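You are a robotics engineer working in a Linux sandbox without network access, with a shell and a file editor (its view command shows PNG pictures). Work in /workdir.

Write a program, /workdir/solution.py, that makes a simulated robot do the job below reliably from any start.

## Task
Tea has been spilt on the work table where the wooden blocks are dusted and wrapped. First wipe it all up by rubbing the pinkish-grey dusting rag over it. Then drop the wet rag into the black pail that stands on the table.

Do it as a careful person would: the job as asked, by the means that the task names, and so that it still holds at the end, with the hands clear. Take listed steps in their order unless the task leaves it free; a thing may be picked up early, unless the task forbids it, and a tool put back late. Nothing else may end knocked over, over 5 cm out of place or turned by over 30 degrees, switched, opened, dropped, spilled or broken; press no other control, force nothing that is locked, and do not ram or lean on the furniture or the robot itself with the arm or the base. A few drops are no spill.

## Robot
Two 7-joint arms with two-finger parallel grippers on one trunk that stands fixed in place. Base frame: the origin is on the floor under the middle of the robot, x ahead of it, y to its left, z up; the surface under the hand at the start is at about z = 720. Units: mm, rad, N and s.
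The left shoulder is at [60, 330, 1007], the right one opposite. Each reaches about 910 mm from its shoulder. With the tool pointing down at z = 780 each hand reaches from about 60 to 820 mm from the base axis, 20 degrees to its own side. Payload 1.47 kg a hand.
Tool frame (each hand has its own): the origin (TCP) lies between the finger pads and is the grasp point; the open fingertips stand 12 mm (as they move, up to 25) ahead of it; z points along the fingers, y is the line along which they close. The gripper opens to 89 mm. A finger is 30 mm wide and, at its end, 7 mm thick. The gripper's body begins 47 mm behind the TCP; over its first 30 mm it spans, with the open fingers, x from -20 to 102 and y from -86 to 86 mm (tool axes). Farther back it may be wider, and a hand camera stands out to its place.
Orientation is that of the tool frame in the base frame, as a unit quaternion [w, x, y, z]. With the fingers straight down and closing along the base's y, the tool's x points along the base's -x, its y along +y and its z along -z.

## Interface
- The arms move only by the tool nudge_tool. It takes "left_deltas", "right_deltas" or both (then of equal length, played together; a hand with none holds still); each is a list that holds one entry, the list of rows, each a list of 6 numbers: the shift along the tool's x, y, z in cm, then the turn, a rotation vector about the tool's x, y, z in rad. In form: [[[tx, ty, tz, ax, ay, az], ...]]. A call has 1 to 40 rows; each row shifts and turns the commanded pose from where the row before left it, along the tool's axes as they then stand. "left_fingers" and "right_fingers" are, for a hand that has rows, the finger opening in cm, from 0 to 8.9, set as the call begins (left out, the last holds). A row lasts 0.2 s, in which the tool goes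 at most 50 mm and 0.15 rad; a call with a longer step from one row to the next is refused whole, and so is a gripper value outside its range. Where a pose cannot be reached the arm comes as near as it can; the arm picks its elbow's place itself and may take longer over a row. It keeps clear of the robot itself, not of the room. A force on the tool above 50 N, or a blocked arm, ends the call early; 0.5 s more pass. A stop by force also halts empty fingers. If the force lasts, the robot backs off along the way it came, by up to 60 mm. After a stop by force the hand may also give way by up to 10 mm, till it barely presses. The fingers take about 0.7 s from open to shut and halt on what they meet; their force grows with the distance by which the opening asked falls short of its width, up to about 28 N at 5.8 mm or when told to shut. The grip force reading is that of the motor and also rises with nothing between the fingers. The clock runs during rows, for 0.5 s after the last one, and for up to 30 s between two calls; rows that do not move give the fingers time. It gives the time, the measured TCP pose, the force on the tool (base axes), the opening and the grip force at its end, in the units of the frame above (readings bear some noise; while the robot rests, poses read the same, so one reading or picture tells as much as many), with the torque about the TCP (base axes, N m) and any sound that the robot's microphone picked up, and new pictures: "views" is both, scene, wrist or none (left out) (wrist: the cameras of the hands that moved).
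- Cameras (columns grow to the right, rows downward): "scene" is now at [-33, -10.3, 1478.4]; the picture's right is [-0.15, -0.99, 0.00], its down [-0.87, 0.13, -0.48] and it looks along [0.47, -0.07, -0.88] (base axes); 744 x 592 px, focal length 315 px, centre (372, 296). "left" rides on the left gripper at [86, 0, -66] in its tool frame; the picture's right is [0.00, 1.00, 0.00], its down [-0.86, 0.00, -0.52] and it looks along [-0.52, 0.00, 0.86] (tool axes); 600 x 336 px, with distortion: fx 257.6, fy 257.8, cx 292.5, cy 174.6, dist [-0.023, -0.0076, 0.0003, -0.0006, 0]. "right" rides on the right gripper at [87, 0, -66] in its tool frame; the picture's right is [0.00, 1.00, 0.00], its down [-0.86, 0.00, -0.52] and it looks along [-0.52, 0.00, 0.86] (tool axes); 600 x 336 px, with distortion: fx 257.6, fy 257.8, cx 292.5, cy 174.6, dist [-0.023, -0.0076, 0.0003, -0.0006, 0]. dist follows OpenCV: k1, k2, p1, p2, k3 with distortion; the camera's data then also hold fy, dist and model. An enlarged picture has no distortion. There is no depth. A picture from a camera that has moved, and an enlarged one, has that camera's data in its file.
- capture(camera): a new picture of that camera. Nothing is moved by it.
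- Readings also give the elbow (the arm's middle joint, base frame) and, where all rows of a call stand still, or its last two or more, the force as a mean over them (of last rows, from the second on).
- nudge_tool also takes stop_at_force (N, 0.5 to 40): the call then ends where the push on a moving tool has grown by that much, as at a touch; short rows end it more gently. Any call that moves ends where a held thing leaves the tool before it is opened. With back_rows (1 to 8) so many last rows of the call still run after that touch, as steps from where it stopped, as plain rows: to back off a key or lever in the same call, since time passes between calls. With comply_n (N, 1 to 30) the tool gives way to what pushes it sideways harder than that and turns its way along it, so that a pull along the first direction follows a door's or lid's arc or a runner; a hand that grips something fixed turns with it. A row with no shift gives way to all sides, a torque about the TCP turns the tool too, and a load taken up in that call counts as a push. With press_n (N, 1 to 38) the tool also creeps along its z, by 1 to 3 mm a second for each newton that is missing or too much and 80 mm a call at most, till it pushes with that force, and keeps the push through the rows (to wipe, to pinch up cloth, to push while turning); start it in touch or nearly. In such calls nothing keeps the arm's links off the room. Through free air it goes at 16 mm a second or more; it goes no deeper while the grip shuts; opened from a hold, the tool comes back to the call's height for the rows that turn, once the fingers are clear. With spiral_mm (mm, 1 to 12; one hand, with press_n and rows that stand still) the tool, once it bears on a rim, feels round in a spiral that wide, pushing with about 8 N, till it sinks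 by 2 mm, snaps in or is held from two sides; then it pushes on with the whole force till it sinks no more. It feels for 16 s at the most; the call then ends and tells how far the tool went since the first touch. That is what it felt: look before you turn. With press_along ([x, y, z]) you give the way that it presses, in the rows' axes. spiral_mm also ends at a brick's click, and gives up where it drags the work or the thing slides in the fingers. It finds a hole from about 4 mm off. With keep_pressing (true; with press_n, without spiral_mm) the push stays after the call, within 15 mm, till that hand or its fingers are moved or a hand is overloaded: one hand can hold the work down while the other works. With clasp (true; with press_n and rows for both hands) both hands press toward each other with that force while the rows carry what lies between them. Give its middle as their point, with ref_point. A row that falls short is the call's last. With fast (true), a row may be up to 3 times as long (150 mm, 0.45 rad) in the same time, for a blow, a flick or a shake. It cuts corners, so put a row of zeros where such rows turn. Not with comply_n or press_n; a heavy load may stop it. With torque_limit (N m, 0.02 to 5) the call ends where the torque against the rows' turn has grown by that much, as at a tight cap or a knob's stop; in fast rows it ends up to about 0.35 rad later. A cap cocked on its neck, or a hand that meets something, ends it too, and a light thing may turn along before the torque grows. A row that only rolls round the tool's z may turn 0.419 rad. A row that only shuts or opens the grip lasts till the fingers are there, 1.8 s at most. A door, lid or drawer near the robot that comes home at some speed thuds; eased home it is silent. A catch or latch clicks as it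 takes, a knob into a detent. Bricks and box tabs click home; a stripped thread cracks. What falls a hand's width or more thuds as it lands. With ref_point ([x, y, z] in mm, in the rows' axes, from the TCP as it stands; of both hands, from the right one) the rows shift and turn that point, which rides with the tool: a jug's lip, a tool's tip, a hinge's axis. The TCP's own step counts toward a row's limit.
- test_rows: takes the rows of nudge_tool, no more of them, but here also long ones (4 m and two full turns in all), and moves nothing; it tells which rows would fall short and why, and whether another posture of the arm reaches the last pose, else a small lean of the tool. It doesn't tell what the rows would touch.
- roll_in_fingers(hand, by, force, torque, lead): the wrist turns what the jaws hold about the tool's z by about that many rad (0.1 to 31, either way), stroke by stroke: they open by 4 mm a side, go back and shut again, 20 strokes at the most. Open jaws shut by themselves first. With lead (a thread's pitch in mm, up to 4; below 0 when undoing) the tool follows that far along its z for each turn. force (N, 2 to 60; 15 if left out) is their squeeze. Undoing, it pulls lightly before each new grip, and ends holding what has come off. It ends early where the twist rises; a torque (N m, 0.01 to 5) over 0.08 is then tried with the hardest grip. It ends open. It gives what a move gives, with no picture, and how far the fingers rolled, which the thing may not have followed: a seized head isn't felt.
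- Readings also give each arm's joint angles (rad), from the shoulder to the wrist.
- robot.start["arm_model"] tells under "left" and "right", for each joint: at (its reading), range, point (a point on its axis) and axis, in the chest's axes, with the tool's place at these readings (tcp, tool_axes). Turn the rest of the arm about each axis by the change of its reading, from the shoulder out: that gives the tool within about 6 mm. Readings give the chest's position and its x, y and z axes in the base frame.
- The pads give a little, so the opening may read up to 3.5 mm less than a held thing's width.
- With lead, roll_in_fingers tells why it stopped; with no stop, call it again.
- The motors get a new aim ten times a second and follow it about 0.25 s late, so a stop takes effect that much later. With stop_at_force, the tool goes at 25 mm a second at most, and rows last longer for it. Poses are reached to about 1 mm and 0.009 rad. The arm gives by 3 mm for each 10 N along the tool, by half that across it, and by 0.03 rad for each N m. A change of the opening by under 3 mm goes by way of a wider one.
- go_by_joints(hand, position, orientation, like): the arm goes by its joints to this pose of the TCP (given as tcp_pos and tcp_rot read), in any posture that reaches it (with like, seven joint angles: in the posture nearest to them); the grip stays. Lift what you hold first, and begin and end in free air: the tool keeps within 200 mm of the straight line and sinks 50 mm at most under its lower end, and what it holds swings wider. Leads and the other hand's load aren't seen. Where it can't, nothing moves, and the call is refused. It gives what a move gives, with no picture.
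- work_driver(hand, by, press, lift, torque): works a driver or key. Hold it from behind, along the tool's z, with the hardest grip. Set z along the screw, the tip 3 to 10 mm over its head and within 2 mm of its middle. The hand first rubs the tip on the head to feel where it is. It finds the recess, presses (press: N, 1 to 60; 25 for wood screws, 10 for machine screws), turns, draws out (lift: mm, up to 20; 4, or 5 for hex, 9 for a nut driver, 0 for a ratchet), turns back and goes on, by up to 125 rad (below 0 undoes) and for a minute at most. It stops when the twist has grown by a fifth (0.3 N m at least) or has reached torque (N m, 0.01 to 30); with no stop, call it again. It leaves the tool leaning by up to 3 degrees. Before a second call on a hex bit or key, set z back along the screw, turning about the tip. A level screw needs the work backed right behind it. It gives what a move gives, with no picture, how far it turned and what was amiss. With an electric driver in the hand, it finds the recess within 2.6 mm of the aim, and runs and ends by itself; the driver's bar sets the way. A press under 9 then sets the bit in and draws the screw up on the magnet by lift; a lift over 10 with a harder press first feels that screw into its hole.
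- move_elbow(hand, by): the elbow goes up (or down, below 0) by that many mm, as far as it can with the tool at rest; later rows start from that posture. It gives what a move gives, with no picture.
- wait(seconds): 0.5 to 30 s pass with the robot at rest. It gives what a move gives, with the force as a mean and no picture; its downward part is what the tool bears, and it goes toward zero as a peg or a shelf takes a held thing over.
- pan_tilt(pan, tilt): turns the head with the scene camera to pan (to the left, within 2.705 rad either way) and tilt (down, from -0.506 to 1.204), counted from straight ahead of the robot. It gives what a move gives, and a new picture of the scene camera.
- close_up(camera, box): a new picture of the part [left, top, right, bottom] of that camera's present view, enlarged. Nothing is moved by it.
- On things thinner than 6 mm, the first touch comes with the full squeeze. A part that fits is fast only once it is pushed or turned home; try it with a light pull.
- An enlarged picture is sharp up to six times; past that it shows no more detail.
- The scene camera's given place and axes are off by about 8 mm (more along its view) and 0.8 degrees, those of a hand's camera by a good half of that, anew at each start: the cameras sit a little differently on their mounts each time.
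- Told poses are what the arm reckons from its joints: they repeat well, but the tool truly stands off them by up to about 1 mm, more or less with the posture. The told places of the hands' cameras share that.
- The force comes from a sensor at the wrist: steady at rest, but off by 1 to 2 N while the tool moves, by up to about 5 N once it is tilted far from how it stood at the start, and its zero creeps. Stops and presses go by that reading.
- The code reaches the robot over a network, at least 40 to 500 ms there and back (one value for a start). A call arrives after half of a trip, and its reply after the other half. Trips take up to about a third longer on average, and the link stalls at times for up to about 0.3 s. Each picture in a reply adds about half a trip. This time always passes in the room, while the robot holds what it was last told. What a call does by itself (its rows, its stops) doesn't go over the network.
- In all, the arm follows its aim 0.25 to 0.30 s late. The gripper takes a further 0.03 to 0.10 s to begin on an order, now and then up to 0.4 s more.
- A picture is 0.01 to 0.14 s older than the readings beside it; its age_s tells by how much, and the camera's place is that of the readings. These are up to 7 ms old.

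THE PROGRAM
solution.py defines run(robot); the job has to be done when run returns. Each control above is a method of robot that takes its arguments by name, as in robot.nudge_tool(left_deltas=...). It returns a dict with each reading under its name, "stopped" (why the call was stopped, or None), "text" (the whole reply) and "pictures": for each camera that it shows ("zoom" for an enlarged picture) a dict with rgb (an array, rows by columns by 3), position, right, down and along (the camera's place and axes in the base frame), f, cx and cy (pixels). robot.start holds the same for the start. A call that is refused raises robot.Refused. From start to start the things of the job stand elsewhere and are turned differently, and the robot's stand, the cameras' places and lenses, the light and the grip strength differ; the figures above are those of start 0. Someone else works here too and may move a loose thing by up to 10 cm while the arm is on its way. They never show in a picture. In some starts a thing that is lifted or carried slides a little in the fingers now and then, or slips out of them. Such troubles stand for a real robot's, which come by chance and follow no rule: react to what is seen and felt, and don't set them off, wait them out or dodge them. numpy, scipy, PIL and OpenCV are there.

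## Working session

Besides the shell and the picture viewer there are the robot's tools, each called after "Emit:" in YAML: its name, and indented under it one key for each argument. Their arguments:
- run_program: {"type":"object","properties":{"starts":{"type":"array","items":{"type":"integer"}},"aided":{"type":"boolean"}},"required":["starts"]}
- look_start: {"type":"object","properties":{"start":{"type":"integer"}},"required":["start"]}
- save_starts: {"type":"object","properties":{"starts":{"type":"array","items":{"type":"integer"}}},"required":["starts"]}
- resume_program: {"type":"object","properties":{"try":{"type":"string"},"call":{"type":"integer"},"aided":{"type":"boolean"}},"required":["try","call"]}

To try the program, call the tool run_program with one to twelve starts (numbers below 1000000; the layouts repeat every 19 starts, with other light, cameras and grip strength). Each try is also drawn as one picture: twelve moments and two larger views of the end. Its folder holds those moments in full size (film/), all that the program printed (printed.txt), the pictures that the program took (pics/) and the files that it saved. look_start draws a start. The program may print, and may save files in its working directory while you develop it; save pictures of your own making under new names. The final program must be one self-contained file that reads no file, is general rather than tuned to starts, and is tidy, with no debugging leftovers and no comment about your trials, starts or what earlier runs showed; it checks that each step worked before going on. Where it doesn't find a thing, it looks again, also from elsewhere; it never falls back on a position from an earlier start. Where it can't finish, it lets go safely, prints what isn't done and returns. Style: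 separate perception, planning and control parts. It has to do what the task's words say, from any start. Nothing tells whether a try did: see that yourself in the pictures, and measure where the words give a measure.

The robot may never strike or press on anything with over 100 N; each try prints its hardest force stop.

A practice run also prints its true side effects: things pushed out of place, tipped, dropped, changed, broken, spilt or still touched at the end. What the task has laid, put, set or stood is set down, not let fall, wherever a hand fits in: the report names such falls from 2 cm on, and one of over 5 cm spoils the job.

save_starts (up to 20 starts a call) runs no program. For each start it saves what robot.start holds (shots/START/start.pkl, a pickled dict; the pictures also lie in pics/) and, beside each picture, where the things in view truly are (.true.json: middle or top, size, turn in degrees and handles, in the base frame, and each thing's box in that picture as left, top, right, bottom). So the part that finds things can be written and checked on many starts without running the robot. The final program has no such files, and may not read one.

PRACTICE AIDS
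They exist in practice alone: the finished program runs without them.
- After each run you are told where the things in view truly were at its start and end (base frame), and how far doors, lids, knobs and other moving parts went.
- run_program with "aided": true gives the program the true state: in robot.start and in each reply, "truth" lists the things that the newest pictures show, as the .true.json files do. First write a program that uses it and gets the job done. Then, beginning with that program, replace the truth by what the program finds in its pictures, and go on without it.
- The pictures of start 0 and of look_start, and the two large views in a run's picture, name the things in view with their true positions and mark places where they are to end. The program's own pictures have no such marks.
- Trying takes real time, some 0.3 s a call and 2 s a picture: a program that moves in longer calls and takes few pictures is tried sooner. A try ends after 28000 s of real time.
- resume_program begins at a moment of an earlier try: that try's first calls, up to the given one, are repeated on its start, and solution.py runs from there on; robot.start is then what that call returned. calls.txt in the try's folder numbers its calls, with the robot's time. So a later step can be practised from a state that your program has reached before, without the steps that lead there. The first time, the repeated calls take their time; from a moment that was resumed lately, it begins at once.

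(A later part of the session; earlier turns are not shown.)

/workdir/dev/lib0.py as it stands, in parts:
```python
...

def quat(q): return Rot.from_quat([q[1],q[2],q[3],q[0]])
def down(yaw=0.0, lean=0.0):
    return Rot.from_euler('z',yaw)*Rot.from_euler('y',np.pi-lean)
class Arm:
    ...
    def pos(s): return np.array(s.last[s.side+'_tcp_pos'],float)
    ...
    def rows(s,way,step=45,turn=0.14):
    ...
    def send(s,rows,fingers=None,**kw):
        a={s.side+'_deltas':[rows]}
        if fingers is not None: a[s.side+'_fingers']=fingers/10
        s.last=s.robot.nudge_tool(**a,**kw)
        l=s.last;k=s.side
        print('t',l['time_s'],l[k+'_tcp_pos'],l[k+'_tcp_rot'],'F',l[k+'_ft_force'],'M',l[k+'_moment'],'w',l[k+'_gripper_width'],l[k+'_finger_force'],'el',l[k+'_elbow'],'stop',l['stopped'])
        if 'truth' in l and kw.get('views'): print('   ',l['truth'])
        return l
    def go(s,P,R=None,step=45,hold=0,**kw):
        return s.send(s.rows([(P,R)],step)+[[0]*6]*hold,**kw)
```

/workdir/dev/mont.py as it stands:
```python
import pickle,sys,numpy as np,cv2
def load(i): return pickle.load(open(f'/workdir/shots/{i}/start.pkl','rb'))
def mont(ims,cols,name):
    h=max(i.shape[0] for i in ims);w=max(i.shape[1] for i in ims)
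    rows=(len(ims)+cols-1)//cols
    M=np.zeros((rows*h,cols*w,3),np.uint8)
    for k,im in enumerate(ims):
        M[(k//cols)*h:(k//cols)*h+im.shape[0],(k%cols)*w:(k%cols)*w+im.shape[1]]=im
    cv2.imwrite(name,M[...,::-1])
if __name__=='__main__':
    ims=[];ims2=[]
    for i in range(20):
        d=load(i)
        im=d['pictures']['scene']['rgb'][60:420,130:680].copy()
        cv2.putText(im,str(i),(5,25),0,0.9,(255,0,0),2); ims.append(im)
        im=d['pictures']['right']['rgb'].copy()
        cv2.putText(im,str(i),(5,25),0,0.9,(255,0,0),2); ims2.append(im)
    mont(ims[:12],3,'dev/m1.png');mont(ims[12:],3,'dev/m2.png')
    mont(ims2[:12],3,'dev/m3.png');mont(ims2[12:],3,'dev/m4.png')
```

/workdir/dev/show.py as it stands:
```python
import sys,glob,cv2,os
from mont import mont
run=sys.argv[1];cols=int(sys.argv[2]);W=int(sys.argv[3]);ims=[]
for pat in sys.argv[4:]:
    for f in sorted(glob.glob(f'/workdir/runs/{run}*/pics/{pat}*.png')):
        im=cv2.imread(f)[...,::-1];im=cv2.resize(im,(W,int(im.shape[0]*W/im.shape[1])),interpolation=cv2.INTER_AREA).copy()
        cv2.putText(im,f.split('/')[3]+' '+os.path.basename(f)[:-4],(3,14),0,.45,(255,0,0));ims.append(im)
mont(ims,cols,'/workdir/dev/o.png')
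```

Emit:
run_program:
  starts: [0]
  aided: true

```text
start 0: the program ran to its end; ended at 124 s after 37 calls; force stops 0; side effects: rag is still touched; picture: runs/003_start0/film.png
truly, at the start (base frame, mm): dusting rag middle [674.0, -344.0, 727.0], its own corners [[644.0, -391.0, 730.0], [621.0, -381.0, 722.0], [664.0, -323.0, 731.0], [651.0, -299.0, 721.0]], 32% lying open; black pail middle [386.0, 66.0, 830.0], turned 176.0 degrees
truly, at the end (base frame, mm): dusting rag middle [640.0, -321.0, 863.0], its own corners [[613.0, -336.0, 844.0], [592.0, -345.0, 852.0], [629.0, -319.0, 862.0], [632.0, -309.0, 823.0]], 12% lying open; black pail middle [386.0, 66.0, 830.0], turned 176.0 degrees; round wooden lid middle [798.0, -486.0, 746.0], turned -88.0 degrees; foil-wrapped parcel middle [902.0, -323.0, 806.0], turned -90.0 degrees; plain pale blue parcel middle [895.0, -317.0, 772.0], turned -88.0 degrees; holographic blue parcel middle [901.0, -233.0, 840.0], turned -87.0 degrees; plain pale blue parcel middle [892.0, -417.0, 806.0], turned -90.0 degrees; foil-wrapped parcel middle [922.0, -306.0, 840.0], turned 0.0 degrees; plain pale blue parcel middle [921.0, -352.0, 840.0], turned 0.0 degrees; round wooden lid middle [794.0, -521.0, 740.0], turned -7.0 degrees; dark blue parcel middle [891.0, -223.0, 772.0], turned -88.0 degrees; round wooden lid middle [816.0, -518.0, 753.0], turned -104.0 degrees; foil-wrapped parcel middle [920.0, -399.0, 840.0], turned 0.0 degrees; foil-wrapped parcel middle [899.0, -317.0, 737.0], turned -88.0 degrees; foil-wrapped parcel middle [904.0, -410.0, 772.0], turned -88.0 degrees; foil-wrapped parcel middle [922.0, -251.0, 806.0], turned 1.0 degrees
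, 'corners': [[671.0, -333.0, 875.0], [663.0, -302.0, 842.0], [582.0, -314.0, 861.0], [592.0, -345.0, 853.0]], 'top_z': 898.0, 'own_corners': [[613.0, -336.0, 845.0], [592.0, -345.0, 853.0], [629.0, -318.0, 862.0], [632.0, -309.0, 824.0]], 'lies_open': 0.12}, {'name': 'black pail', 'centre': [386.0, 66.0, 830.0], 'size': [200.0, 195.0, 220.0], 'yaw': 176.0, 'tilt': 0, 'foot_top_z': [720.0, 940.0]}, {'name': 'round wooden lid', 'centre': [798.0, -486.0, 746.0], 'size': [38.0, 38.0, 11.0], 'yaw': -88.0, 'tilt': 23, 'foot_top_z': [732.0, 760.0]}, {'name': 'foil-wrapped parcel', 'centre': [902.0, -323.0, 806.0], 'size': [93.0, 46.0, 34.0], 'yaw': -90.0, 'tilt': 0, 'foot_top_z': [789.0, 823.0]}, {'name': 'plain pale blue parcel', 'centre': [895.0, -317.0, 772.0], 'size': [93.0, 46.0, 34.0], 'yaw': -88.0, 'tilt': 0, 'foot_top_z': [754.0, 789.0]}, {'name': 'holographic blue parcel', 'centre': [901.0, -233.0, 840.0], 'size': [93.0, 46.0, 34.0], 'yaw': -87.0, 'tilt': 0, 'foot_top_z': [823.0, 858.0]}, {'name': 'plain pale blue parcel', 'centre': [892.0, -417.0, 806.0], 'size': [93.0, 46.0, 34.0], 'yaw': -90.0, 'tilt': 0, 'foot_top_z': [789.0, 823.0]}, {'name': 'foil-wrapped parcel', 'centre': [922.0, -306.0, 840.0], 'size': [93.0, 46.0, 34.0], 'yaw': 0.0, 'tilt': 0, 'foot_top_z': [823.0, 858.0]}, {'name': 'plain pale blue parcel', 'centre': [921.0, -352.0, 840.0], 'size': [93.0, 46.0, 34.0], 'yaw': 0.0, 'tilt': 0, 'foot_top_z': [823.0, 858.0]}, {'name': 'round wooden lid', 'centre': [794.0, -521.0, 740.0], 'size': [38.0, 38.0, 11.0], 'yaw': -7.0, 'tilt': 180, 'foot_top_z': [735.0, 746.0]}, {'name': 'dark blue parcel', 'centre': [891.0, -223.0, 772.0], 'size': [93.0, 46.0, 34.0], 'yaw': -88.0, 'tilt': 0, 'foot_top_z': [754.0, 789.0]}, {'name': 'foil-wrapped parcel', 'centre': [920.0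, -399.0, 840.0], 'size': [93.0, 46.0, 34.0], 'yaw': 0.0, 'tilt': 0, 'foot_top_z': [823.0, 858.0]}, {'name': 'round wooden lid', 'centre': [816.0, -518.0, 753.0], 'size': [38.0, 38.0, 11.0], 'yaw': -104.0, 'tilt': 127, 'foot_top_z': [730.0, 776.0]}, {'name': 'foil-wrapped parcel', 'centre': [899.0, -317.0, 737.0], 'size': [93.0, 46.0, 34.0], 'yaw': -88.0, 'tilt': 0, 'foot_top_z': [720.0, 754.0]}, {'name': 'foil-wrapped parcel', 'centre': [922.0, -251.0, 806.0], 'size': [93.0, 46.0, 34.0], 'yaw': 1.0, 'tilt': 0, 'foot_top_z': [789.0, 823.0]}, {'name': 'foil-wrapped parcel', 'centre': [904.0, -410.0, 772.0], 'size': [93.0, 46.0, 34.0], 'yaw': -88.0, 'tilt': 0, 'foot_top_z': [754.0, 789.0]}]
```

```bash
cd /workdir; grep -v "'name'" runs/003_start0/printed.txt | cut -c1-135 | head -20; ls runs/003_start0/pics/*.png | xargs -n1 basename | tr '\n' ' '; python3 dev/show.py 003 4 450 '*_zoom' '0[0-1][0-9]_right'
```

```text
t 3.1 [674.1, -343.0, 899.7] [0.0, -0.001, 1.0, 0.002] F [-0.3, 0.4, 0.2] M [-0.06, -0.05, 0.0] w 88.7 0.1 el [264.0, -452.1, 1186.0] s
t 4.6 [674.6, -344.2, 760.8] [0.001, 0.0, 1.0, -0.001] F [-0.2, 0.0, 0.3] M [-0.04, -0.02, -0.01] w 70.0 0.1 el [292.0, -464.0, 1138.0]
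t 6.8 [674.7, -344.4, 741.2] [0.001, 0.0, 1.0, -0.003] F [0.1, 0.0, 1.6] M [-0.01, 0.1, 0.02] w 70.0 0.2 el [295.9, -465.1, 1128.2] sto
t 13.6 [674.9, -343.6, 747.7] [0.001, -0.001, 1.0, -0.001] F [0.5, 1.2, 4.2] M [-0.03, 0.01, 0.01] w 6.8 13.9 el [295.0, -465.9, 1129.8
t 14.9 [672.6, -345.4, 798.0] [-0.001, 0.0, 1.0, -0.002] F [0.3, 0.5, -0.5] M [-0.08, 0.04, 0.01] w 5.9 12.7 el [282.1, -466.0, 1151.0]
t 16.4 [610.7, -249.5, 774.8] [0.0, 0.001, 1.0, 0.001] F [0.5, 0.4, -0.5] M [-0.07, 0.09, 0.01] w 5.9 12.1 el [275.2, -449.1, 1175.0] s
t 18.9 [611.2, -249.0, 748.7] [0.0, 0.001, 1.0, 0.003] F [0.6, 0.9, 0.9] M [-0.1, 0.01, 0.01] w 5.9 13.0 el [284.0, -451.9, 1160.8] sto
t 27.6 [591.2, -232.2, 746.8] [-0.001, -0.001, 1.0, -0.001] F [-2.9, 1.4, 6.4] M [-0.02, 0.06, 0.02] w 5.9 12.7 el [281.1, -462.1, 1156
t 36.5 [607.1, -165.1, 746.6] [0.003, 0.002, 1.0, 0.0] F [2.6, 1.0, 4.0] M [-0.05, -0.02, 0.02] w 5.9 13.1 el [311.0, -432.0, 1130.1] s
t 38.5 [609.1, -182.7, 746.6] [0.001, 0.001, 1.0, -0.003] F [1.0, -2.4, 6.0] M [-0.13, 0.0, -0.01] w 5.9 13.1 el [306.9, -441.0, 1129.9
t 39.9 [607.8, -181.9, 803.7] [-0.002, -0.004, 1.0, 0.002] F [0.2, 0.4, -0.3] M [-0.07, 0.02, 0.01] w 5.9 12.7 el [293.1, -445.2, 1152.
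t 41.8 [638.9, -319.7, 880.1] [-0.002, 0.0, 1.0, 0.003] F [-0.1, 0.5, -0.6] M [-0.09, 0.0, 0.01] w 5.9 12.4 el [249.9, -485.9, 1174.2] 
t 43.8 [611.1, -250.3, 774.1] [0.0, 0.001, 1.0, -0.004] F [0.0, 0.6, -0.5] M [-0.08, -0.01, 0.01] w 5.9 12.6 el [279.0, -474.8, 1147.8]
t 46.3 [610.4, -250.6, 749.3] [0.001, 0.0, 1.0, 0.001] F [0.0, 0.4, 1.0] M [-0.03, -0.02, 0.0] w 5.9 13.0 el [284.2, -478.1, 1135.0] st
t 55.0 [591.8, -232.3, 747.0] [0.001, 0.0, 1.0, 0.002] F [-3.2, 1.3, 6.9] M [-0.02, 0.01, 0.02] w 5.9 13.4 el [283.0, -483.2, 1131.9] s
t 63.8 [606.8, -164.3, 747.0] [0.004, 0.001, 1.0, -0.002] F [2.4, 1.1, 3.9] M [-0.05, -0.03, 0.01] w 5.9 12.6 el [313.9, -445.2, 1113.0
t 65.8 [609.5, -182.8, 747.0] [-0.003, 0.002, 1.0, -0.002] F [1.1, -1.7, 5.3] M [-0.1, -0.03, 0.0] w 5.9 12.7 el [309.9, -453.0, 1112.2
t 67.2 [607.4, -181.4, 803.8] [-0.002, -0.001, 1.0, -0.003] F [0.1, 0.0, 0.1] M [-0.01, 0.01, 0.0] w 5.9 12.4 el [297.3, -455.1, 1137.2
t 69.2 [640.3, -320.1, 879.6] [-0.001, -0.002, 1.0, 0.003] F [-0.3, 0.2, -0.5] M [-0.03, -0.03, 0.01] w 5.9 12.3 el [255.0, -499.1, 115
t 71.2 [610.3, -249.7, 775.1] [0.002, 0.003, 1.0, 0.001] F [-0.4, 0.2, 0.0] M [-0.03, -0.07, 0.0] w 5.9 12.2 el [279.1, -491.0, 1128.8]
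000_left.png 000_right.png 000_scene.png 011_right.png 013_right.png 015_right.png 017_right.png 019_zoom.png 022_right.png 024_right.png 026_right.png 028_right.png 030_zoom.png 033_right.png 035_right.png 037_right.png 039_right.png 041_zoom.png 044_right.png 046_right.png 048_right.png 050_right.png 051_zoom.png 
```

View /workdir/dev/o.png

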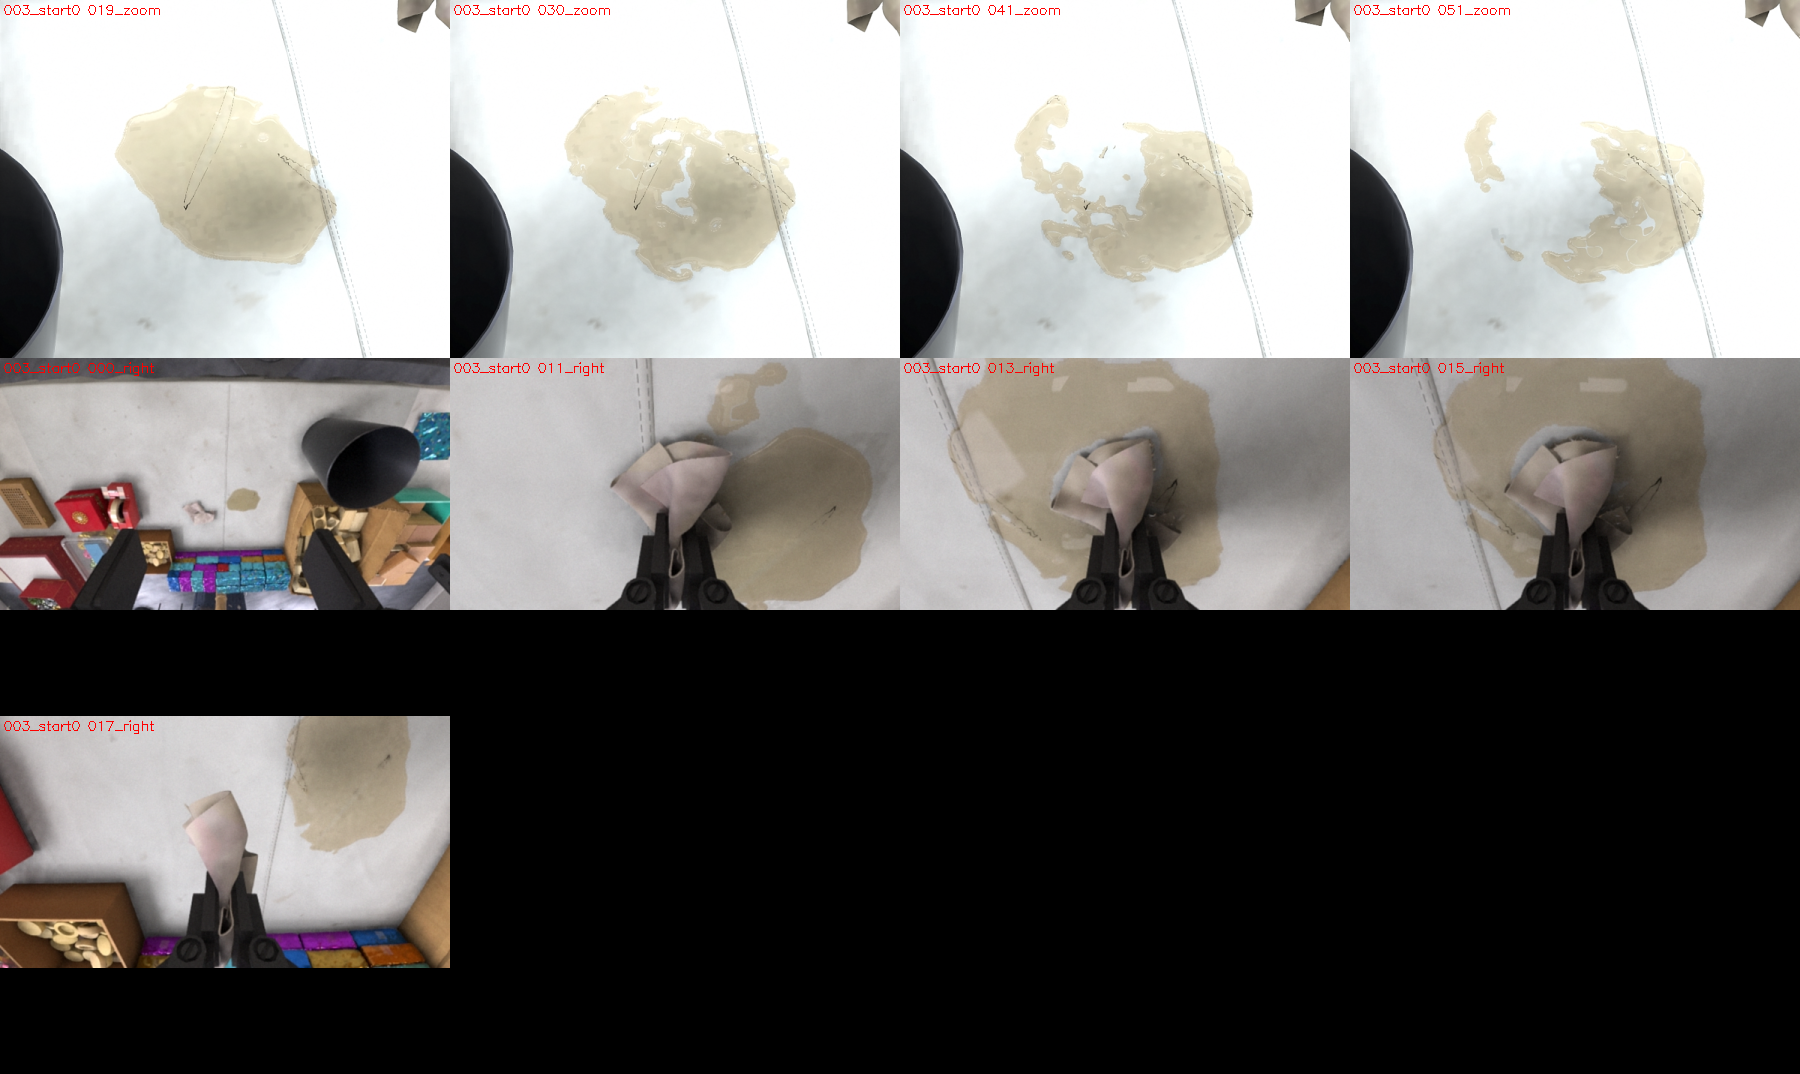

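```bash
cd /workdir; python3 dev/show.py 003 3 600 022_right 028_right 037_right 044_right 048_right 050_right
```

```text
(no output)
```

View /workdir/dev/o.png

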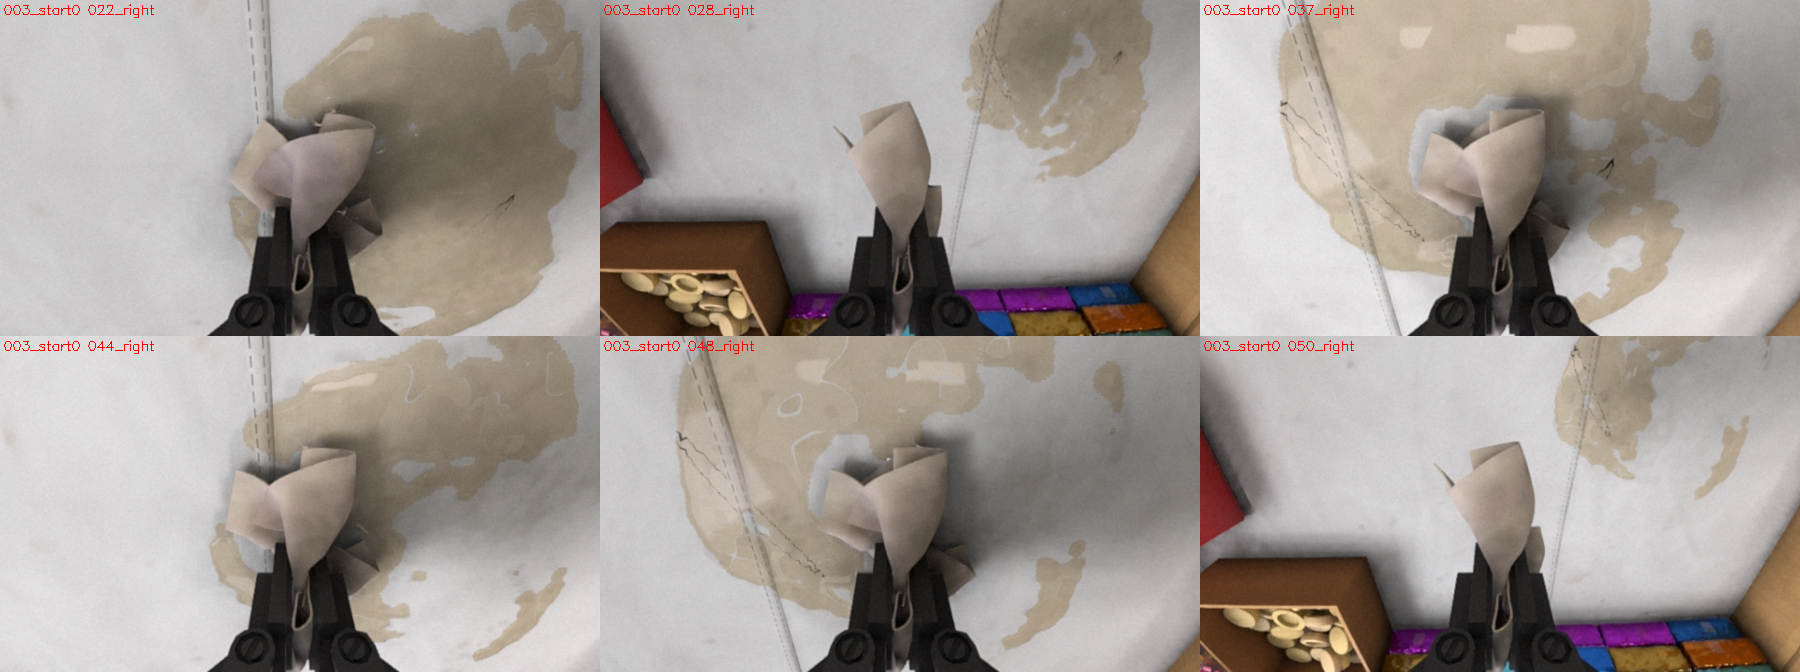

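```bash
cd /workdir; sed -i "/'truth' in l/d" dev/lib0.py; sed -i "s/        print('t',l\['time_s'\].*/        print('t',l['time_s'],l[k+'_tcp_pos'],'F',l[k+'_ft_force'],'w',l[k+'_gripper_width'],l[k+'_finger_force'],(l['stopped'] or '')[:60],file=LOG,flush=True)/" dev/lib0.py; sed -i "s/^def quat/LOG=open('log.txt','w')\ndef quat/" dev/lib0.py
cat > dev/exp3.py <<'E'
def project(p,P):
    d=np.asarray(P,float)-np.asarray(p['position'])
    z=d@p['along'];return p['cx']+p['f']*(d@p['right'])/z,p['cy']+p['f']*(d@p['down'])/z
def zoom(robot,sc,P,h=45):
    u,v=project(sc,P)
    return robot.close_up(camera='scene',box=[int(u-h*1.25),int(v-h),int(u+h*1.25),int(v+h)])
def spiral(sp,r0,pitch,step):
    way=[];th=0;rad=r0
    while rad>3:
        way.append([sp[0]+.85*rad*np.sin(th),sp[1]-rad*np.cos(th)])
        th+=min(step/rad,1);rad=r0-pitch*max(0,th-np.pi)/(2*np.pi)
    return way
def run(robot):
    sc=robot.start['pictures']['scene']
    V={385.4:1,318.2:2,372.7:3,386.7:4}[robot.start['left_tcp_pos'][0]]
    a=Arm(robot,'right')
    rag=np.array([674,-294,727.]);sp=np.array([610,-130,720.])
    a.go([rag[0],rag[1],900],down(),views='wrist')
    rag=np.array([t for t in a.last['truth'] if t['name']=='dusting rag'][0]['centre']) if isinstance(a.last['truth'],list) else rag
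    r=a.go([rag[0],rag[1],760],down(),fingers=70)
    r=a.go([rag[0],rag[1],720],down(),stop_at_force=4,step=4)
    r=a.send([[0]*6]*6,fingers=0,press_n=4)
    a.go([rag[0],rag[1],800],down(),step=20)
    for k in range(2):
        way=spiral(sp+[12,0,0],60,25,3)
        if V==3 and k==0: way=way[::-1]
        a.go([*way[0],775],down(),step=30)
        r=a.go([*way[0],735],down(),stop_at_force=4,step=1.1 if V==3 else 4)
        if V==2: a.go(a.pos+[0,0,3],down())
        z=a.pos[2]
        for i in range(0,len(way),40):
            w=[([p[0],p[1],z if V==2 else a.pos[2]],down()) for p in way[i:i+40]]
            a.send(a.rows(w,30)[-40:],**({} if V==2 else dict(press_n=12 if V==4 else 4)))
        robot.capture(camera='right')
        a.go(a.pos+[0,0,60],down(),step=20)
        a.go(sp+[30,-140,160],down(),step=30)
        zoom(robot,sc,sp)
E
cat dev/lib0.py dev/exp3.py > solution.py; head -c 200 runs/002_start0/printed.txt
```

```text
[{'name': 'dusting rag', 'centre': [674.0, -344.0, 727.0], 'corners': [[718.0, -367.0, 727.0], [698.0, -290.0, 728.0], [612.0, -351.0, 729.0], [639.0, -406.0, 727.0]], 'top_z': 740.0, 'own_corners': [
```

Emit:
run_program:
  starts: [1,3,5,8]
  aided: true

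```text
start 1: the program ran to its end; ended at 122 s after 29 calls; force stops 0; side effects: rag is still touched; picture: runs/004_start1/film.png
truly, at the start (base frame, mm): dusting rag middle [674.0, -294.0, 727.0], its own corners [[644.0, -341.0, 730.0], [621.0, -330.0, 722.0], [664.0, -273.0, 731.0], [651.0, -249.0, 721.0]], 32% lying open; black pail middle [389.0, 216.0, 830.0], turned -7.0 degrees
truly, at the end (base frame, mm): dusting rag middle [639.0, -270.0, 864.0], its own corners [[610.0, -280.0, 844.0], [588.0, -285.0, 853.0], [628.0, -269.0, 865.0], [622.0, -257.0, 833.0]], 11% lying open; black pail middle [389.0, 216.0, 830.0], turned -7.0 degrees; round wooden lid middle [798.0, -436.0, 746.0], turned -88.0 degrees; foil-wrapped parcel middle [902.0, -272.0, 806.0], turned -90.0 degrees; plain pale blue parcel middle [895.0, -266.0, 772.0], turned -88.0 degrees; holographic blue parcel middle [902.0, -183.0, 840.0], turned -87.0 degrees; plain pale blue parcel middle [892.0, -367.0, 806.0], turned -90.0 degrees; foil-wrapped parcel middle [922.0, -255.0, 840.0], turned 0.0 degrees; plain pale blue parcel middle [921.0, -302.0, 840.0], turned 0.0 degrees; round wooden lid middle [794.0, -471.0, 740.0], turned -7.0 degrees; dark blue parcel middle [891.0, -173.0, 772.0], turned -88.0 degrees; round wooden lid middle [816.0, -468.0, 753.0], turned -103.0 degrees; foil-wrapped parcel middle [921.0, -349.0, 840.0], turned 1.0 degrees; round wooden lid middle [782.0, -493.0, 749.0], turned -82.0 degrees; foil-wrapped parcel middle [899.0, -266.0, 737.0], turned -88.0 degrees; tape strip middle [536.0, -535.0, 786.0], turned -91.0 degrees

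start 3: the program ran to its end; ended at 124 s after 31 calls; force stops 0; side effects: rag is still touched; picture: runs/004_start3/film.png
truly, at the start (base frame, mm): dusting rag middle [674.0, -294.0, 727.0], its own corners [[644.0, -341.0, 730.0], [621.0, -331.0, 722.0], [664.0, -273.0, 731.0], [651.0, -249.0, 721.0]], 32% lying open; black pail middle [325.0, 83.0, 830.0], turned -21.0 degrees
truly, at the end (base frame, mm): dusting rag middle [640.0, -271.0, 863.0], its own corners [[617.0, -288.0, 849.0], [590.0, -288.0, 859.0], [628.0, -269.0, 869.0], [621.0, -267.0, 835.0]], 11% lying open; black pail middle [325.0, 83.0, 830.0], turned -21.0 degrees; round wooden lid middle [798.0, -436.0, 746.0], turned -88.0 degrees; foil-wrapped parcel middle [902.0, -273.0, 806.0], turned -90.0 degrees; plain pale blue parcel middle [895.0, -267.0, 772.0], turned -88.0 degrees; holographic blue parcel middle [901.0, -183.0, 840.0], turned -87.0 degrees; plain pale blue parcel middle [892.0, -367.0, 806.0], turned -90.0 degrees; foil-wrapped parcel middle [922.0, -256.0, 840.0], turned 0.0 degrees; plain pale blue parcel middle [921.0, -302.0, 840.0], turned 0.0 degrees; dark blue parcel middle [891.0, -173.0, 772.0], turned -88.0 degrees; round wooden lid middle [816.0, -468.0, 753.0], turned -104.0 degrees; foil-wrapped parcel middle [899.0, -267.0, 737.0], turned -88.0 degrees; foil-wrapped parcel middle [922.0, -201.0, 806.0], turned 1.0 degrees; tape strip middle [536.0, -535.0, 786.0], turned -91.0 degrees; foil-wrapped parcel middle [904.0, -360.0, 772.0], turned -88.0 degrees; foil-wrapped parcel middle [895.0, -173.0, 737.0], turned -88.0 degrees

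start 5: the program ran to its end; ended at 132 s after 29 calls; force stops 0; side effects: rag is still touched; picture: runs/004_start5/film.png
truly, at the start (base frame, mm): dusting rag middle [674.0, -294.0, 727.0], its own corners [[644.0, -341.0, 730.0], [621.0, -331.0, 722.0], [664.0, -273.0, 731.0], [651.0, -249.0, 721.0]], 32% lying open; black pail middle [385.0, 135.0, 830.0], turned -91.0 degrees
truly, at the end (base frame, mm): dusting rag middle [640.0, -271.0, 863.0], its own corners [[618.0, -291.0, 850.0], [588.0, -282.0, 854.0], [630.0, -270.0, 862.0], [632.0, -268.0, 829.0]], 11% lying open; black pail middle [385.0, 135.0, 830.0], turned -91.0 degrees; foil-wrapped parcel middle [902.0, -273.0, 806.0], turned -90.0 degrees; plain pale blue parcel middle [895.0, -267.0, 772.0], turned -88.0 degrees; holographic blue parcel middle [901.0, -183.0, 840.0], turned -87.0 degrees; plain pale blue parcel middle [892.0, -367.0, 806.0], turned -90.0 degrees; foil-wrapped parcel middle [922.0, -256.0, 840.0], turned 0.0 degrees; plain pale blue parcel middle [921.0, -302.0, 840.0], turned 0.0 degrees; round wooden lid middle [794.0, -471.0, 740.0], turned -7.0 degrees; dark blue parcel middle [891.0, -173.0, 772.0], turned -88.0 degrees; round wooden lid middle [816.0, -468.0, 753.0], turned -104.0 degrees; foil-wrapped parcel middle [920.0, -349.0, 840.0], turned 0.0 degrees; round wooden lid middle [782.0, -493.0, 749.0], turned -82.0 degrees; foil-wrapped parcel middle [899.0, -267.0, 737.0], turned -88.0 degrees; tape strip middle [536.0, -535.0, 786.0], turned -91.0 degrees; foil-wrapped parcel middle [904.0, -360.0, 772.0], turned -88.0 degrees

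start 8: the program ran to its end; ended at 121 s after 29 calls; force stops 0; side effects: rag is still touched; picture: runs/004_start8/film.png
truly, at the start (base frame, mm): dusting rag middle [674.0, -294.0, 727.0], its own corners [[644.0, -341.0, 730.0], [621.0, -330.0, 722.0], [664.0, -273.0, 731.0], [651.0, -249.0, 721.0]], 32% lying open; black pail middle [332.0, 179.0, 830.0], turned 84.0 degrees
truly, at the end (base frame, mm): dusting rag middle [640.0, -269.0, 863.0], its own corners [[613.0, -280.0, 843.0], [591.0, -286.0, 852.0], [630.0, -267.0, 864.0], [623.0, -265.0, 831.0]], 12% lying open; black pail middle [332.0, 179.0, 830.0], turned 84.0 degrees; round wooden lid middle [798.0, -436.0, 746.0], turned -88.0 degrees; foil-wrapped parcel middle [902.0, -272.0, 806.0], turned -90.0 degrees; plain pale blue parcel middle [895.0, -266.0, 772.0], turned -88.0 degrees; holographic blue parcel middle [902.0, -183.0, 840.0], turned -87.0 degrees; plain pale blue parcel middle [892.0, -367.0, 806.0], turned -90.0 degrees; foil-wrapped parcel middle [922.0, -255.0, 840.0], turned 0.0 degrees; plain pale blue parcel middle [921.0, -302.0, 840.0], turned 0.0 degrees; dark blue parcel middle [891.0, -173.0, 772.0], turned -88.0 degrees; round wooden lid middle [794.0, -471.0, 740.0], turned -7.0 degrees; foil-wrapped parcel middle [921.0, -349.0, 840.0], turned 1.0 degrees; round wooden lid middle [816.0, -468.0, 753.0], turned -103.0 degrees; foil-wrapped parcel middle [899.0, -266.0, 737.0], turned -88.0 degrees; round wooden lid middle [782.0, -493.0, 749.0], turned -82.0 degrees; foil-wrapped parcel middle [922.0, -201.0, 806.0], turned 1.0 degrees
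```

```bash
cd /workdir; for s in 1 3 5 8; do sed -n '3,4p;7,9p' runs/004_start$s/log.txt | cut -c1-80; done; python3 dev/show.py 004 4 400 '*_zoom' '0[1-9]*_right'
```

```text
t 6.3 [675.0, -293.5, 741.3] F [-0.2, 0.0, 1.7] w 69.9 0.0 stopped in row 7 (rig
t 12.9 [675.1, -293.0, 748.1] F [0.3, 1.1, 4.6] w 6.1 10.8 
t 17.9 [622.2, -189.9, 750.0] F [0.3, 0.3, 1.0] w 4.8 24.3 stopped in row 9 (rig
t 26.5 [670.0, -109.7, 748.6] F [1.0, -1.7, 4.4] w 5.1 24.9 
t 35.2 [587.0, -88.5, 748.3] F [1.6, 1.5, 3.5] w 4.8 25.1 
t 8.7 [674.9, -292.9, 741.1] F [-0.6, -0.1, 1.5] w 70.0 0.2 stopped in row 7 (ri
t 12.3 [675.3, -292.5, 747.7] F [0.8, 0.7, 4.3] w 5.9 18.4 
t 18.0 [622.6, -189.6, 748.6] F [-0.6, -0.6, 2.2] w 5.5 18.4 stopped in row 9 (r
t 18.8 [621.5, -190.0, 751.4] F [-0.1, 0.0, 0.2] w 5.5 17.9 
t 27.4 [669.5, -107.5, 750.9] F [-0.2, -0.3, 0.2] w 5.5 17.6 
t 7.5 [674.4, -293.9, 741.8] F [0.1, 0.2, 1.3] w 70.0 0.4 stopped in row 7 (righ
t 11.4 [675.3, -291.9, 749.2] F [-0.1, 1.6, 4.6] w 6.4 15.6 
t 20.9 [620.0, -129.0, 750.5] F [-0.2, -0.3, 1.9] w 6.0 14.3 stopped in row 27 (
t 29.6 [598.3, -118.0, 748.8] F [-0.1, -2.3, 4.4] w 6.0 14.6 
t 38.3 [654.1, -147.9, 749.4] F [0.0, 1.5, 4.1] w 6.0 14.4 
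t 8.1 [674.8, -293.2, 742.5] F [-0.6, -0.4, 1.9] w 70.0 0.5 stopped in row 7 (ri
t 11.5 [675.2, -292.3, 749.1] F [0.2, 0.9, 4.0] w 5.2 23.0 
t 16.8 [623.3, -190.3, 749.9] F [-0.5, -0.4, 1.6] w 4.8 23.2 stopped in row 10 (
t 25.4 [673.2, -112.3, 748.1] F [0.6, -5.9, 12.5] w 4.8 23.2 
t 34.0 [585.5, -83.7, 747.7] F [3.4, 3.9, 11.4] w 4.8 22.6 
```

View /workdir/dev/o.png

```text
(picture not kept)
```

```bash
cd /workdir
cat > dev/exp4.py <<'E'
def spiral(sp,r0,pitch,step):
    way=[];th=0;rad=r0
    while rad>3:
        way.append([sp[0]+.9*rad*np.sin(th),sp[1]-rad*np.cos(th)])
        th+=min(step/rad,1);rad=r0-pitch*max(0,th-np.pi)/(2*np.pi)
    return way
def run(robot):
    V={70.4:'fast',38.1:'dwell',120.5:'dab',61.4:'flat',70.6:'pause',101.2:'hard',48.9:'cross',42.7:'small'}[robot.start['left_tcp_pos'][1]]
    a=Arm(robot,'right')
    true=lambda:np.array([t for t in a.last['truth'] if t['name']=='dusting rag'][0]['centre'])
    rag=true();sp=rag+[-64,164,-7]
    print(V,sp,file=LOG)
    a.go([rag[0],rag[1],900],down(),views='wrist');rag=true()
    R=down(-0.9) if V=='cross' else down()
    a.go([rag[0],rag[1],760],R,fingers={'flat':50,'cross':88}.get(V,70))
    a.go([rag[0],rag[1],720],R,stop_at_force=4,step=4)
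    def rub(way,f):
        for i in range(0,len(way),39):
            w=[([p[0],p[1],a.pos[2]],down()) for p in way[i:i+39]]
            a.send(a.rows(w,45)[-40:],press_n=f)
    def land(p):
        a.go([p[0],p[1],765],down(),step=35)
        a.go([p[0],p[1],735],down(),stop_at_force=4,step=4)
    def look():
        a.send(a.rows([(a.pos+[0,0,60],None),(sp+[-60,-220,270],down())],40)+[[0]*6],views='wrist')
    if V=='flat':
        line=lambda p,q:list(np.linspace(p[:2],q[:2],20))
        for k in range(3):
            if k: land(rag)
            w=spiral(sp,50,25,8)
            rub(line(rag,w[0])+w+w[::-1]+w+line(w[-1],rag),6)
            robot.capture(camera='right')
            look()
    else:
        a.send([[0]*6]*6,fingers=0,press_n=4)
        a.go([rag[0],rag[1],800],down(),step=20)
        c=sp+[12,0,0]
        for k in range(6):
            if V=='dwell' and k<3:
                land(c+[[0,0,0],[0,35,0],[0,-35,0]][k]);a.send([[0]*6]*3,press_n=4);a.last=robot.wait(seconds=25)
            elif V=='dab' and k<3:
                for d in ([0,-45],[35,-20],[35,25],[0,45],[-30,20],[-30,-20],[0,0]):
                    land(c[:2]+d);a.send([[0]*6]*5,press_n=4);a.go(a.pos+[0,0,35],down())
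            else:
                r0={'small':20+12*k}.get(V,65+4*k)
                w=spiral(c,r0,25,{'fast':25,'hard':20}.get(V,10))
                if V in('fast','hard'): w=w+w[::-1]+w
                if V=='small':
                    while len(w)<80: w=w+w[::-1]+w
                land(w[0]);rub(w,{'hard':22}.get(V,7))
            look()
            if V=='pause' and k<4:
                robot.wait(seconds=30);robot.capture(camera='right')
    a.go([300,-300,1200],down())
E
cat dev/lib0.py dev/exp4.py > solution.py
```

```text
(no output)
```

Emit:
run_program:
  starts: [1,3,5,8,11,15,17,6]
  aided: true

```text
start 1: the program ran to its end; ended at 221 s after 45 calls; force stops 0; side effects: rag is still touched; picture: runs/005_start1/film.png
truly, at the start (base frame, mm): dusting rag middle [674.0, -294.0, 727.0], its own corners [[644.0, -341.0, 730.0], [621.0, -330.0, 722.0], [664.0, -273.0, 731.0], [651.0, -249.0, 721.0]], 32% lying open; black pail middle [389.0, 216.0, 830.0], turned -7.0 degrees
truly, at the end (base frame, mm): dusting rag middle [306.0, -301.0, 1185.0], its own corners [[275.0, -311.0, 1167.0], [256.0, -316.0, 1177.0], [295.0, -299.0, 1189.0], [290.0, -290.0, 1154.0]], 11% lying open; black pail middle [389.0, 216.0, 830.0], turned -7.0 degrees
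truly, parts that move: tape roll turns from 0 (shut) to 360 (open) degrees: 0 at the start, 0 to 0 on the way, 0 at the end; near storage box clip turns from 0 (shut) to 70 (open) degrees: 0 at the start, 0 to 0 on the way, 0 at the end; gift box lid turns from 0 (shut) to 100 (open) degrees: -0 at the start, -0 to -0 on the way, -0 at the end

start 3: the program ran to its end; ended at 212 s after 40 calls; force stops 0; side effects: rag is still touched; picture: runs/005_start3/film.png
truly, at the start (base frame, mm): dusting rag middle [674.0, -294.0, 727.0], its own corners [[644.0, -341.0, 730.0], [621.0, -331.0, 722.0], [664.0, -273.0, 731.0], [651.0, -249.0, 721.0]], 32% lying open; black pail middle [325.0, 83.0, 830.0], turned -21.0 degrees
truly, at the end (base frame, mm): dusting rag middle [301.0, -301.0, 1184.0], its own corners [[281.0, -314.0, 1167.0], [255.0, -322.0, 1177.0], [291.0, -298.0, 1187.0], [281.0, -295.0, 1157.0]], 11% lying open; black pail middle [325.0, 83.0, 830.0], turned -21.0 degrees
truly, parts that move: tape roll turns from 0 (shut) to 360 (open) degrees: 0 at the start, 0 to 0 on the way, 0 at the end; near storage box clip turns from 0 (shut) to 70 (open) degrees: 0 at the start, 0 to 0 on the way, 0 at the end; gift box lid turns from 0 (shut) to 100 (open) degrees: -0 at the start, -0 to -0 on the way, -0 at the end

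start 5: the program ran to its end; ended at 254 s after 112 calls; force stops 0; side effects: rag is still touched; picture: runs/005_start5/film.png
truly, at the start (base frame, mm): dusting rag middle [674.0, -294.0, 727.0], its own corners [[644.0, -341.0, 730.0], [621.0, -331.0, 722.0], [664.0, -273.0, 731.0], [651.0, -249.0, 721.0]], 32% lying open; black pail middle [385.0, 135.0, 830.0], turned -91.0 degrees
truly, at the end (base frame, mm): dusting rag middle [300.0, -301.0, 1184.0], its own corners [[272.0, -313.0, 1166.0], [251.0, -318.0, 1174.0], [291.0, -299.0, 1184.0], [285.0, -295.0, 1151.0]], 11% lying open; black pail middle [385.0, 135.0, 830.0], turned -91.0 degrees
truly, parts that move: tape roll turns from 0 (shut) to 360 (open) degrees: 0 at the start, 0 to 0 on the way, 0 at the end; near storage box clip turns from 0 (shut) to 70 (open) degrees: 0 at the start, 0 to 0 on the way, 0 at the end; gift box lid turns from 0 (shut) to 100 (open) degrees: -0 at the start, -0 to -0 on the way, -0 at the end

start 8: the program ran to its end; ended at 172 s after 32 calls; force stops 0; side effects: none; picture: runs/005_start8/film.png
truly, at the start (base frame, mm): dusting rag middle [674.0, -294.0, 727.0], its own corners [[644.0, -341.0, 730.0], [621.0, -330.0, 722.0], [664.0, -273.0, 731.0], [651.0, -249.0, 721.0]], 32% lying open; black pail middle [332.0, 179.0, 830.0], turned 84.0 degrees
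truly, at the end (base frame, mm): dusting rag middle [692.0, -250.0, 727.0], its own corners [[751.0, -197.0, 722.0], [697.0, -315.0, 728.0], [686.0, -235.0, 721.0], [664.0, -197.0, 722.0]], 36% lying open; black pail middle [332.0, 179.0, 830.0], turned 84.0 degrees
truly, parts that move: tape roll turns from 0 (shut) to 360 (open) degrees: 0 at the start, 0 to 0 on the way, 0 at the end; near storage box clip turns from 0 (shut) to 70 (open) degrees: 0 at the start, 0 to 0 on the way, 0 at the end; gift box lid turns from 0 (shut) to 100 (open) degrees: -0 at the start, -0 to -0 on the way, -0 at the end

start 11: the program ran to its end; ended at 319 s after 50 calls; force stops 0; side effects: rag is still touched; picture: runs/005_start11/film.png
truly, at the start (base frame, mm): dusting rag middle [674.0, -294.0, 727.0], its own corners [[644.0, -341.0, 730.0], [621.0, -331.0, 722.0], [664.0, -273.0, 731.0], [651.0, -249.0, 721.0]], 32% lying open; black pail middle [345.0, 88.0, 830.0], turned -107.0 degrees
truly, at the end (base frame, mm): dusting rag middle [300.0, -299.0, 1182.0], its own corners [[278.0, -313.0, 1163.0], [251.0, -317.0, 1173.0], [288.0, -296.0, 1191.0], [287.0, -291.0, 1168.0]], 11% lying open; black pail middle [345.0, 88.0, 830.0], turned -107.0 degrees
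truly, parts that move: tape roll turns from 0 (shut) to 360 (open) degrees: 0 at the start, 0 to 0 on the way, 0 at the end; near storage box clip turns from 0 (shut) to 70 (open) degrees: 0 at the start, 0 to 0 on the way, 0 at the end; gift box lid turns from 0 (shut) to 100 (open) degrees: -0 at the start, -0 to -0 on the way, -0 at the end

start 15: the program ran to its end; ended at 266 s after 50 calls; force stops 0; side effects: rag is still touched; picture: runs/005_start15/film.png
truly, at the start (base frame, mm): dusting rag middle [674.0, -294.0, 727.0], its own corners [[644.0, -341.0, 730.0], [621.0, -331.0, 722.0], [664.0, -273.0, 731.0], [651.0, -249.0, 721.0]], 32% lying open; black pail middle [357.0, 108.0, 830.0], turned 17.0 degrees
truly, at the end (base frame, mm): dusting rag middle [304.0, -298.0, 1183.0], its own corners [[283.0, -313.0, 1174.0], [255.0, -315.0, 1175.0], [293.0, -296.0, 1190.0], [289.0, -297.0, 1166.0]], 11% lying open; black pail middle [357.0, 108.0, 830.0], turned 17.0 degrees
truly, parts that move: tape roll turns from 0 (shut) to 360 (open) degrees: 0 at the start, 0 to 0 on the way, 0 at the end; near storage box clip turns from 0 (shut) to 70 (open) degrees: 0 at the start, 0 to 0 on the way, 0 at the end; gift box lid turns from 0 (shut) to 100 (open) degrees: -0 at the start, -0 to -0 on the way, -0 at the end

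start 17: the program ran to its end; ended at 187 s after 42 calls; force stops 0; side effects: rag is still touched; picture: runs/005_start17/film.png
truly, at the start (base frame, mm): dusting rag middle [674.0, -294.0, 727.0], its own corners [[644.0, -341.0, 730.0], [621.0, -331.0, 722.0], [664.0, -273.0, 731.0], [651.0, -249.0, 721.0]], 32% lying open; black pail middle [319.0, 35.0, 830.0], turned 172.0 degrees
truly, at the end (base frame, mm): dusting rag middle [300.0, -301.0, 1189.0], its own corners [[321.0, -309.0, 1169.0], [296.0, -318.0, 1155.0], [283.0, -302.0, 1211.0], [242.0, -291.0, 1200.0]], 11% lying open; black pail middle [319.0, 35.0, 830.0], turned 172.0 degrees
truly, parts that move: tape roll turns from 0 (shut) to 360 (open) degrees: 0 at the start, 0 to 0 on the way, 0 at the end; near storage box clip turns from 0 (shut) to 70 (open) degrees: 0 at the start, 0 to 0 on the way, 0 at the end; gift box lid turns from 0 (shut) to 100 (open) degrees: -0 at the start, -0 to -0 on the way, -0 at the end

start 6: the program ran to its end; ended at 241 s after 48 calls; force stops 0; side effects: rag is still touched; picture: runs/005_start6/film.png
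truly, at the start (base frame, mm): dusting rag middle [674.0, -344.0, 727.0], its own corners [[644.0, -391.0, 730.0], [621.0, -381.0, 722.0], [664.0, -323.0, 731.0], [651.0, -299.0, 721.0]], 32% lying open; black pail middle [330.0, 10.0, 830.0], turned 143.0 degrees
truly, at the end (base frame, mm): dusting rag middle [301.0, -301.0, 1183.0], its own corners [[277.0, -319.0, 1169.0], [254.0, -321.0, 1178.0], [290.0, -299.0, 1185.0], [295.0, -287.0, 1150.0]], 11% lying open; black pail middle [330.0, 10.0, 830.0], turned 143.0 degrees
truly, parts that move: tape roll turns from 0 (shut) to 360 (open) degrees: 0 at the start, 0 to 0 on the way, 0 at the end; near storage box clip turns from 0 (shut) to 70 (open) degrees: 0 at the start, 0 to 0 on the way, 0 at the end; gift box lid turns from 0 (shut) to 100 (open) degrees: -0 at the start, -0 to -0 on the way, -0 at the end
```

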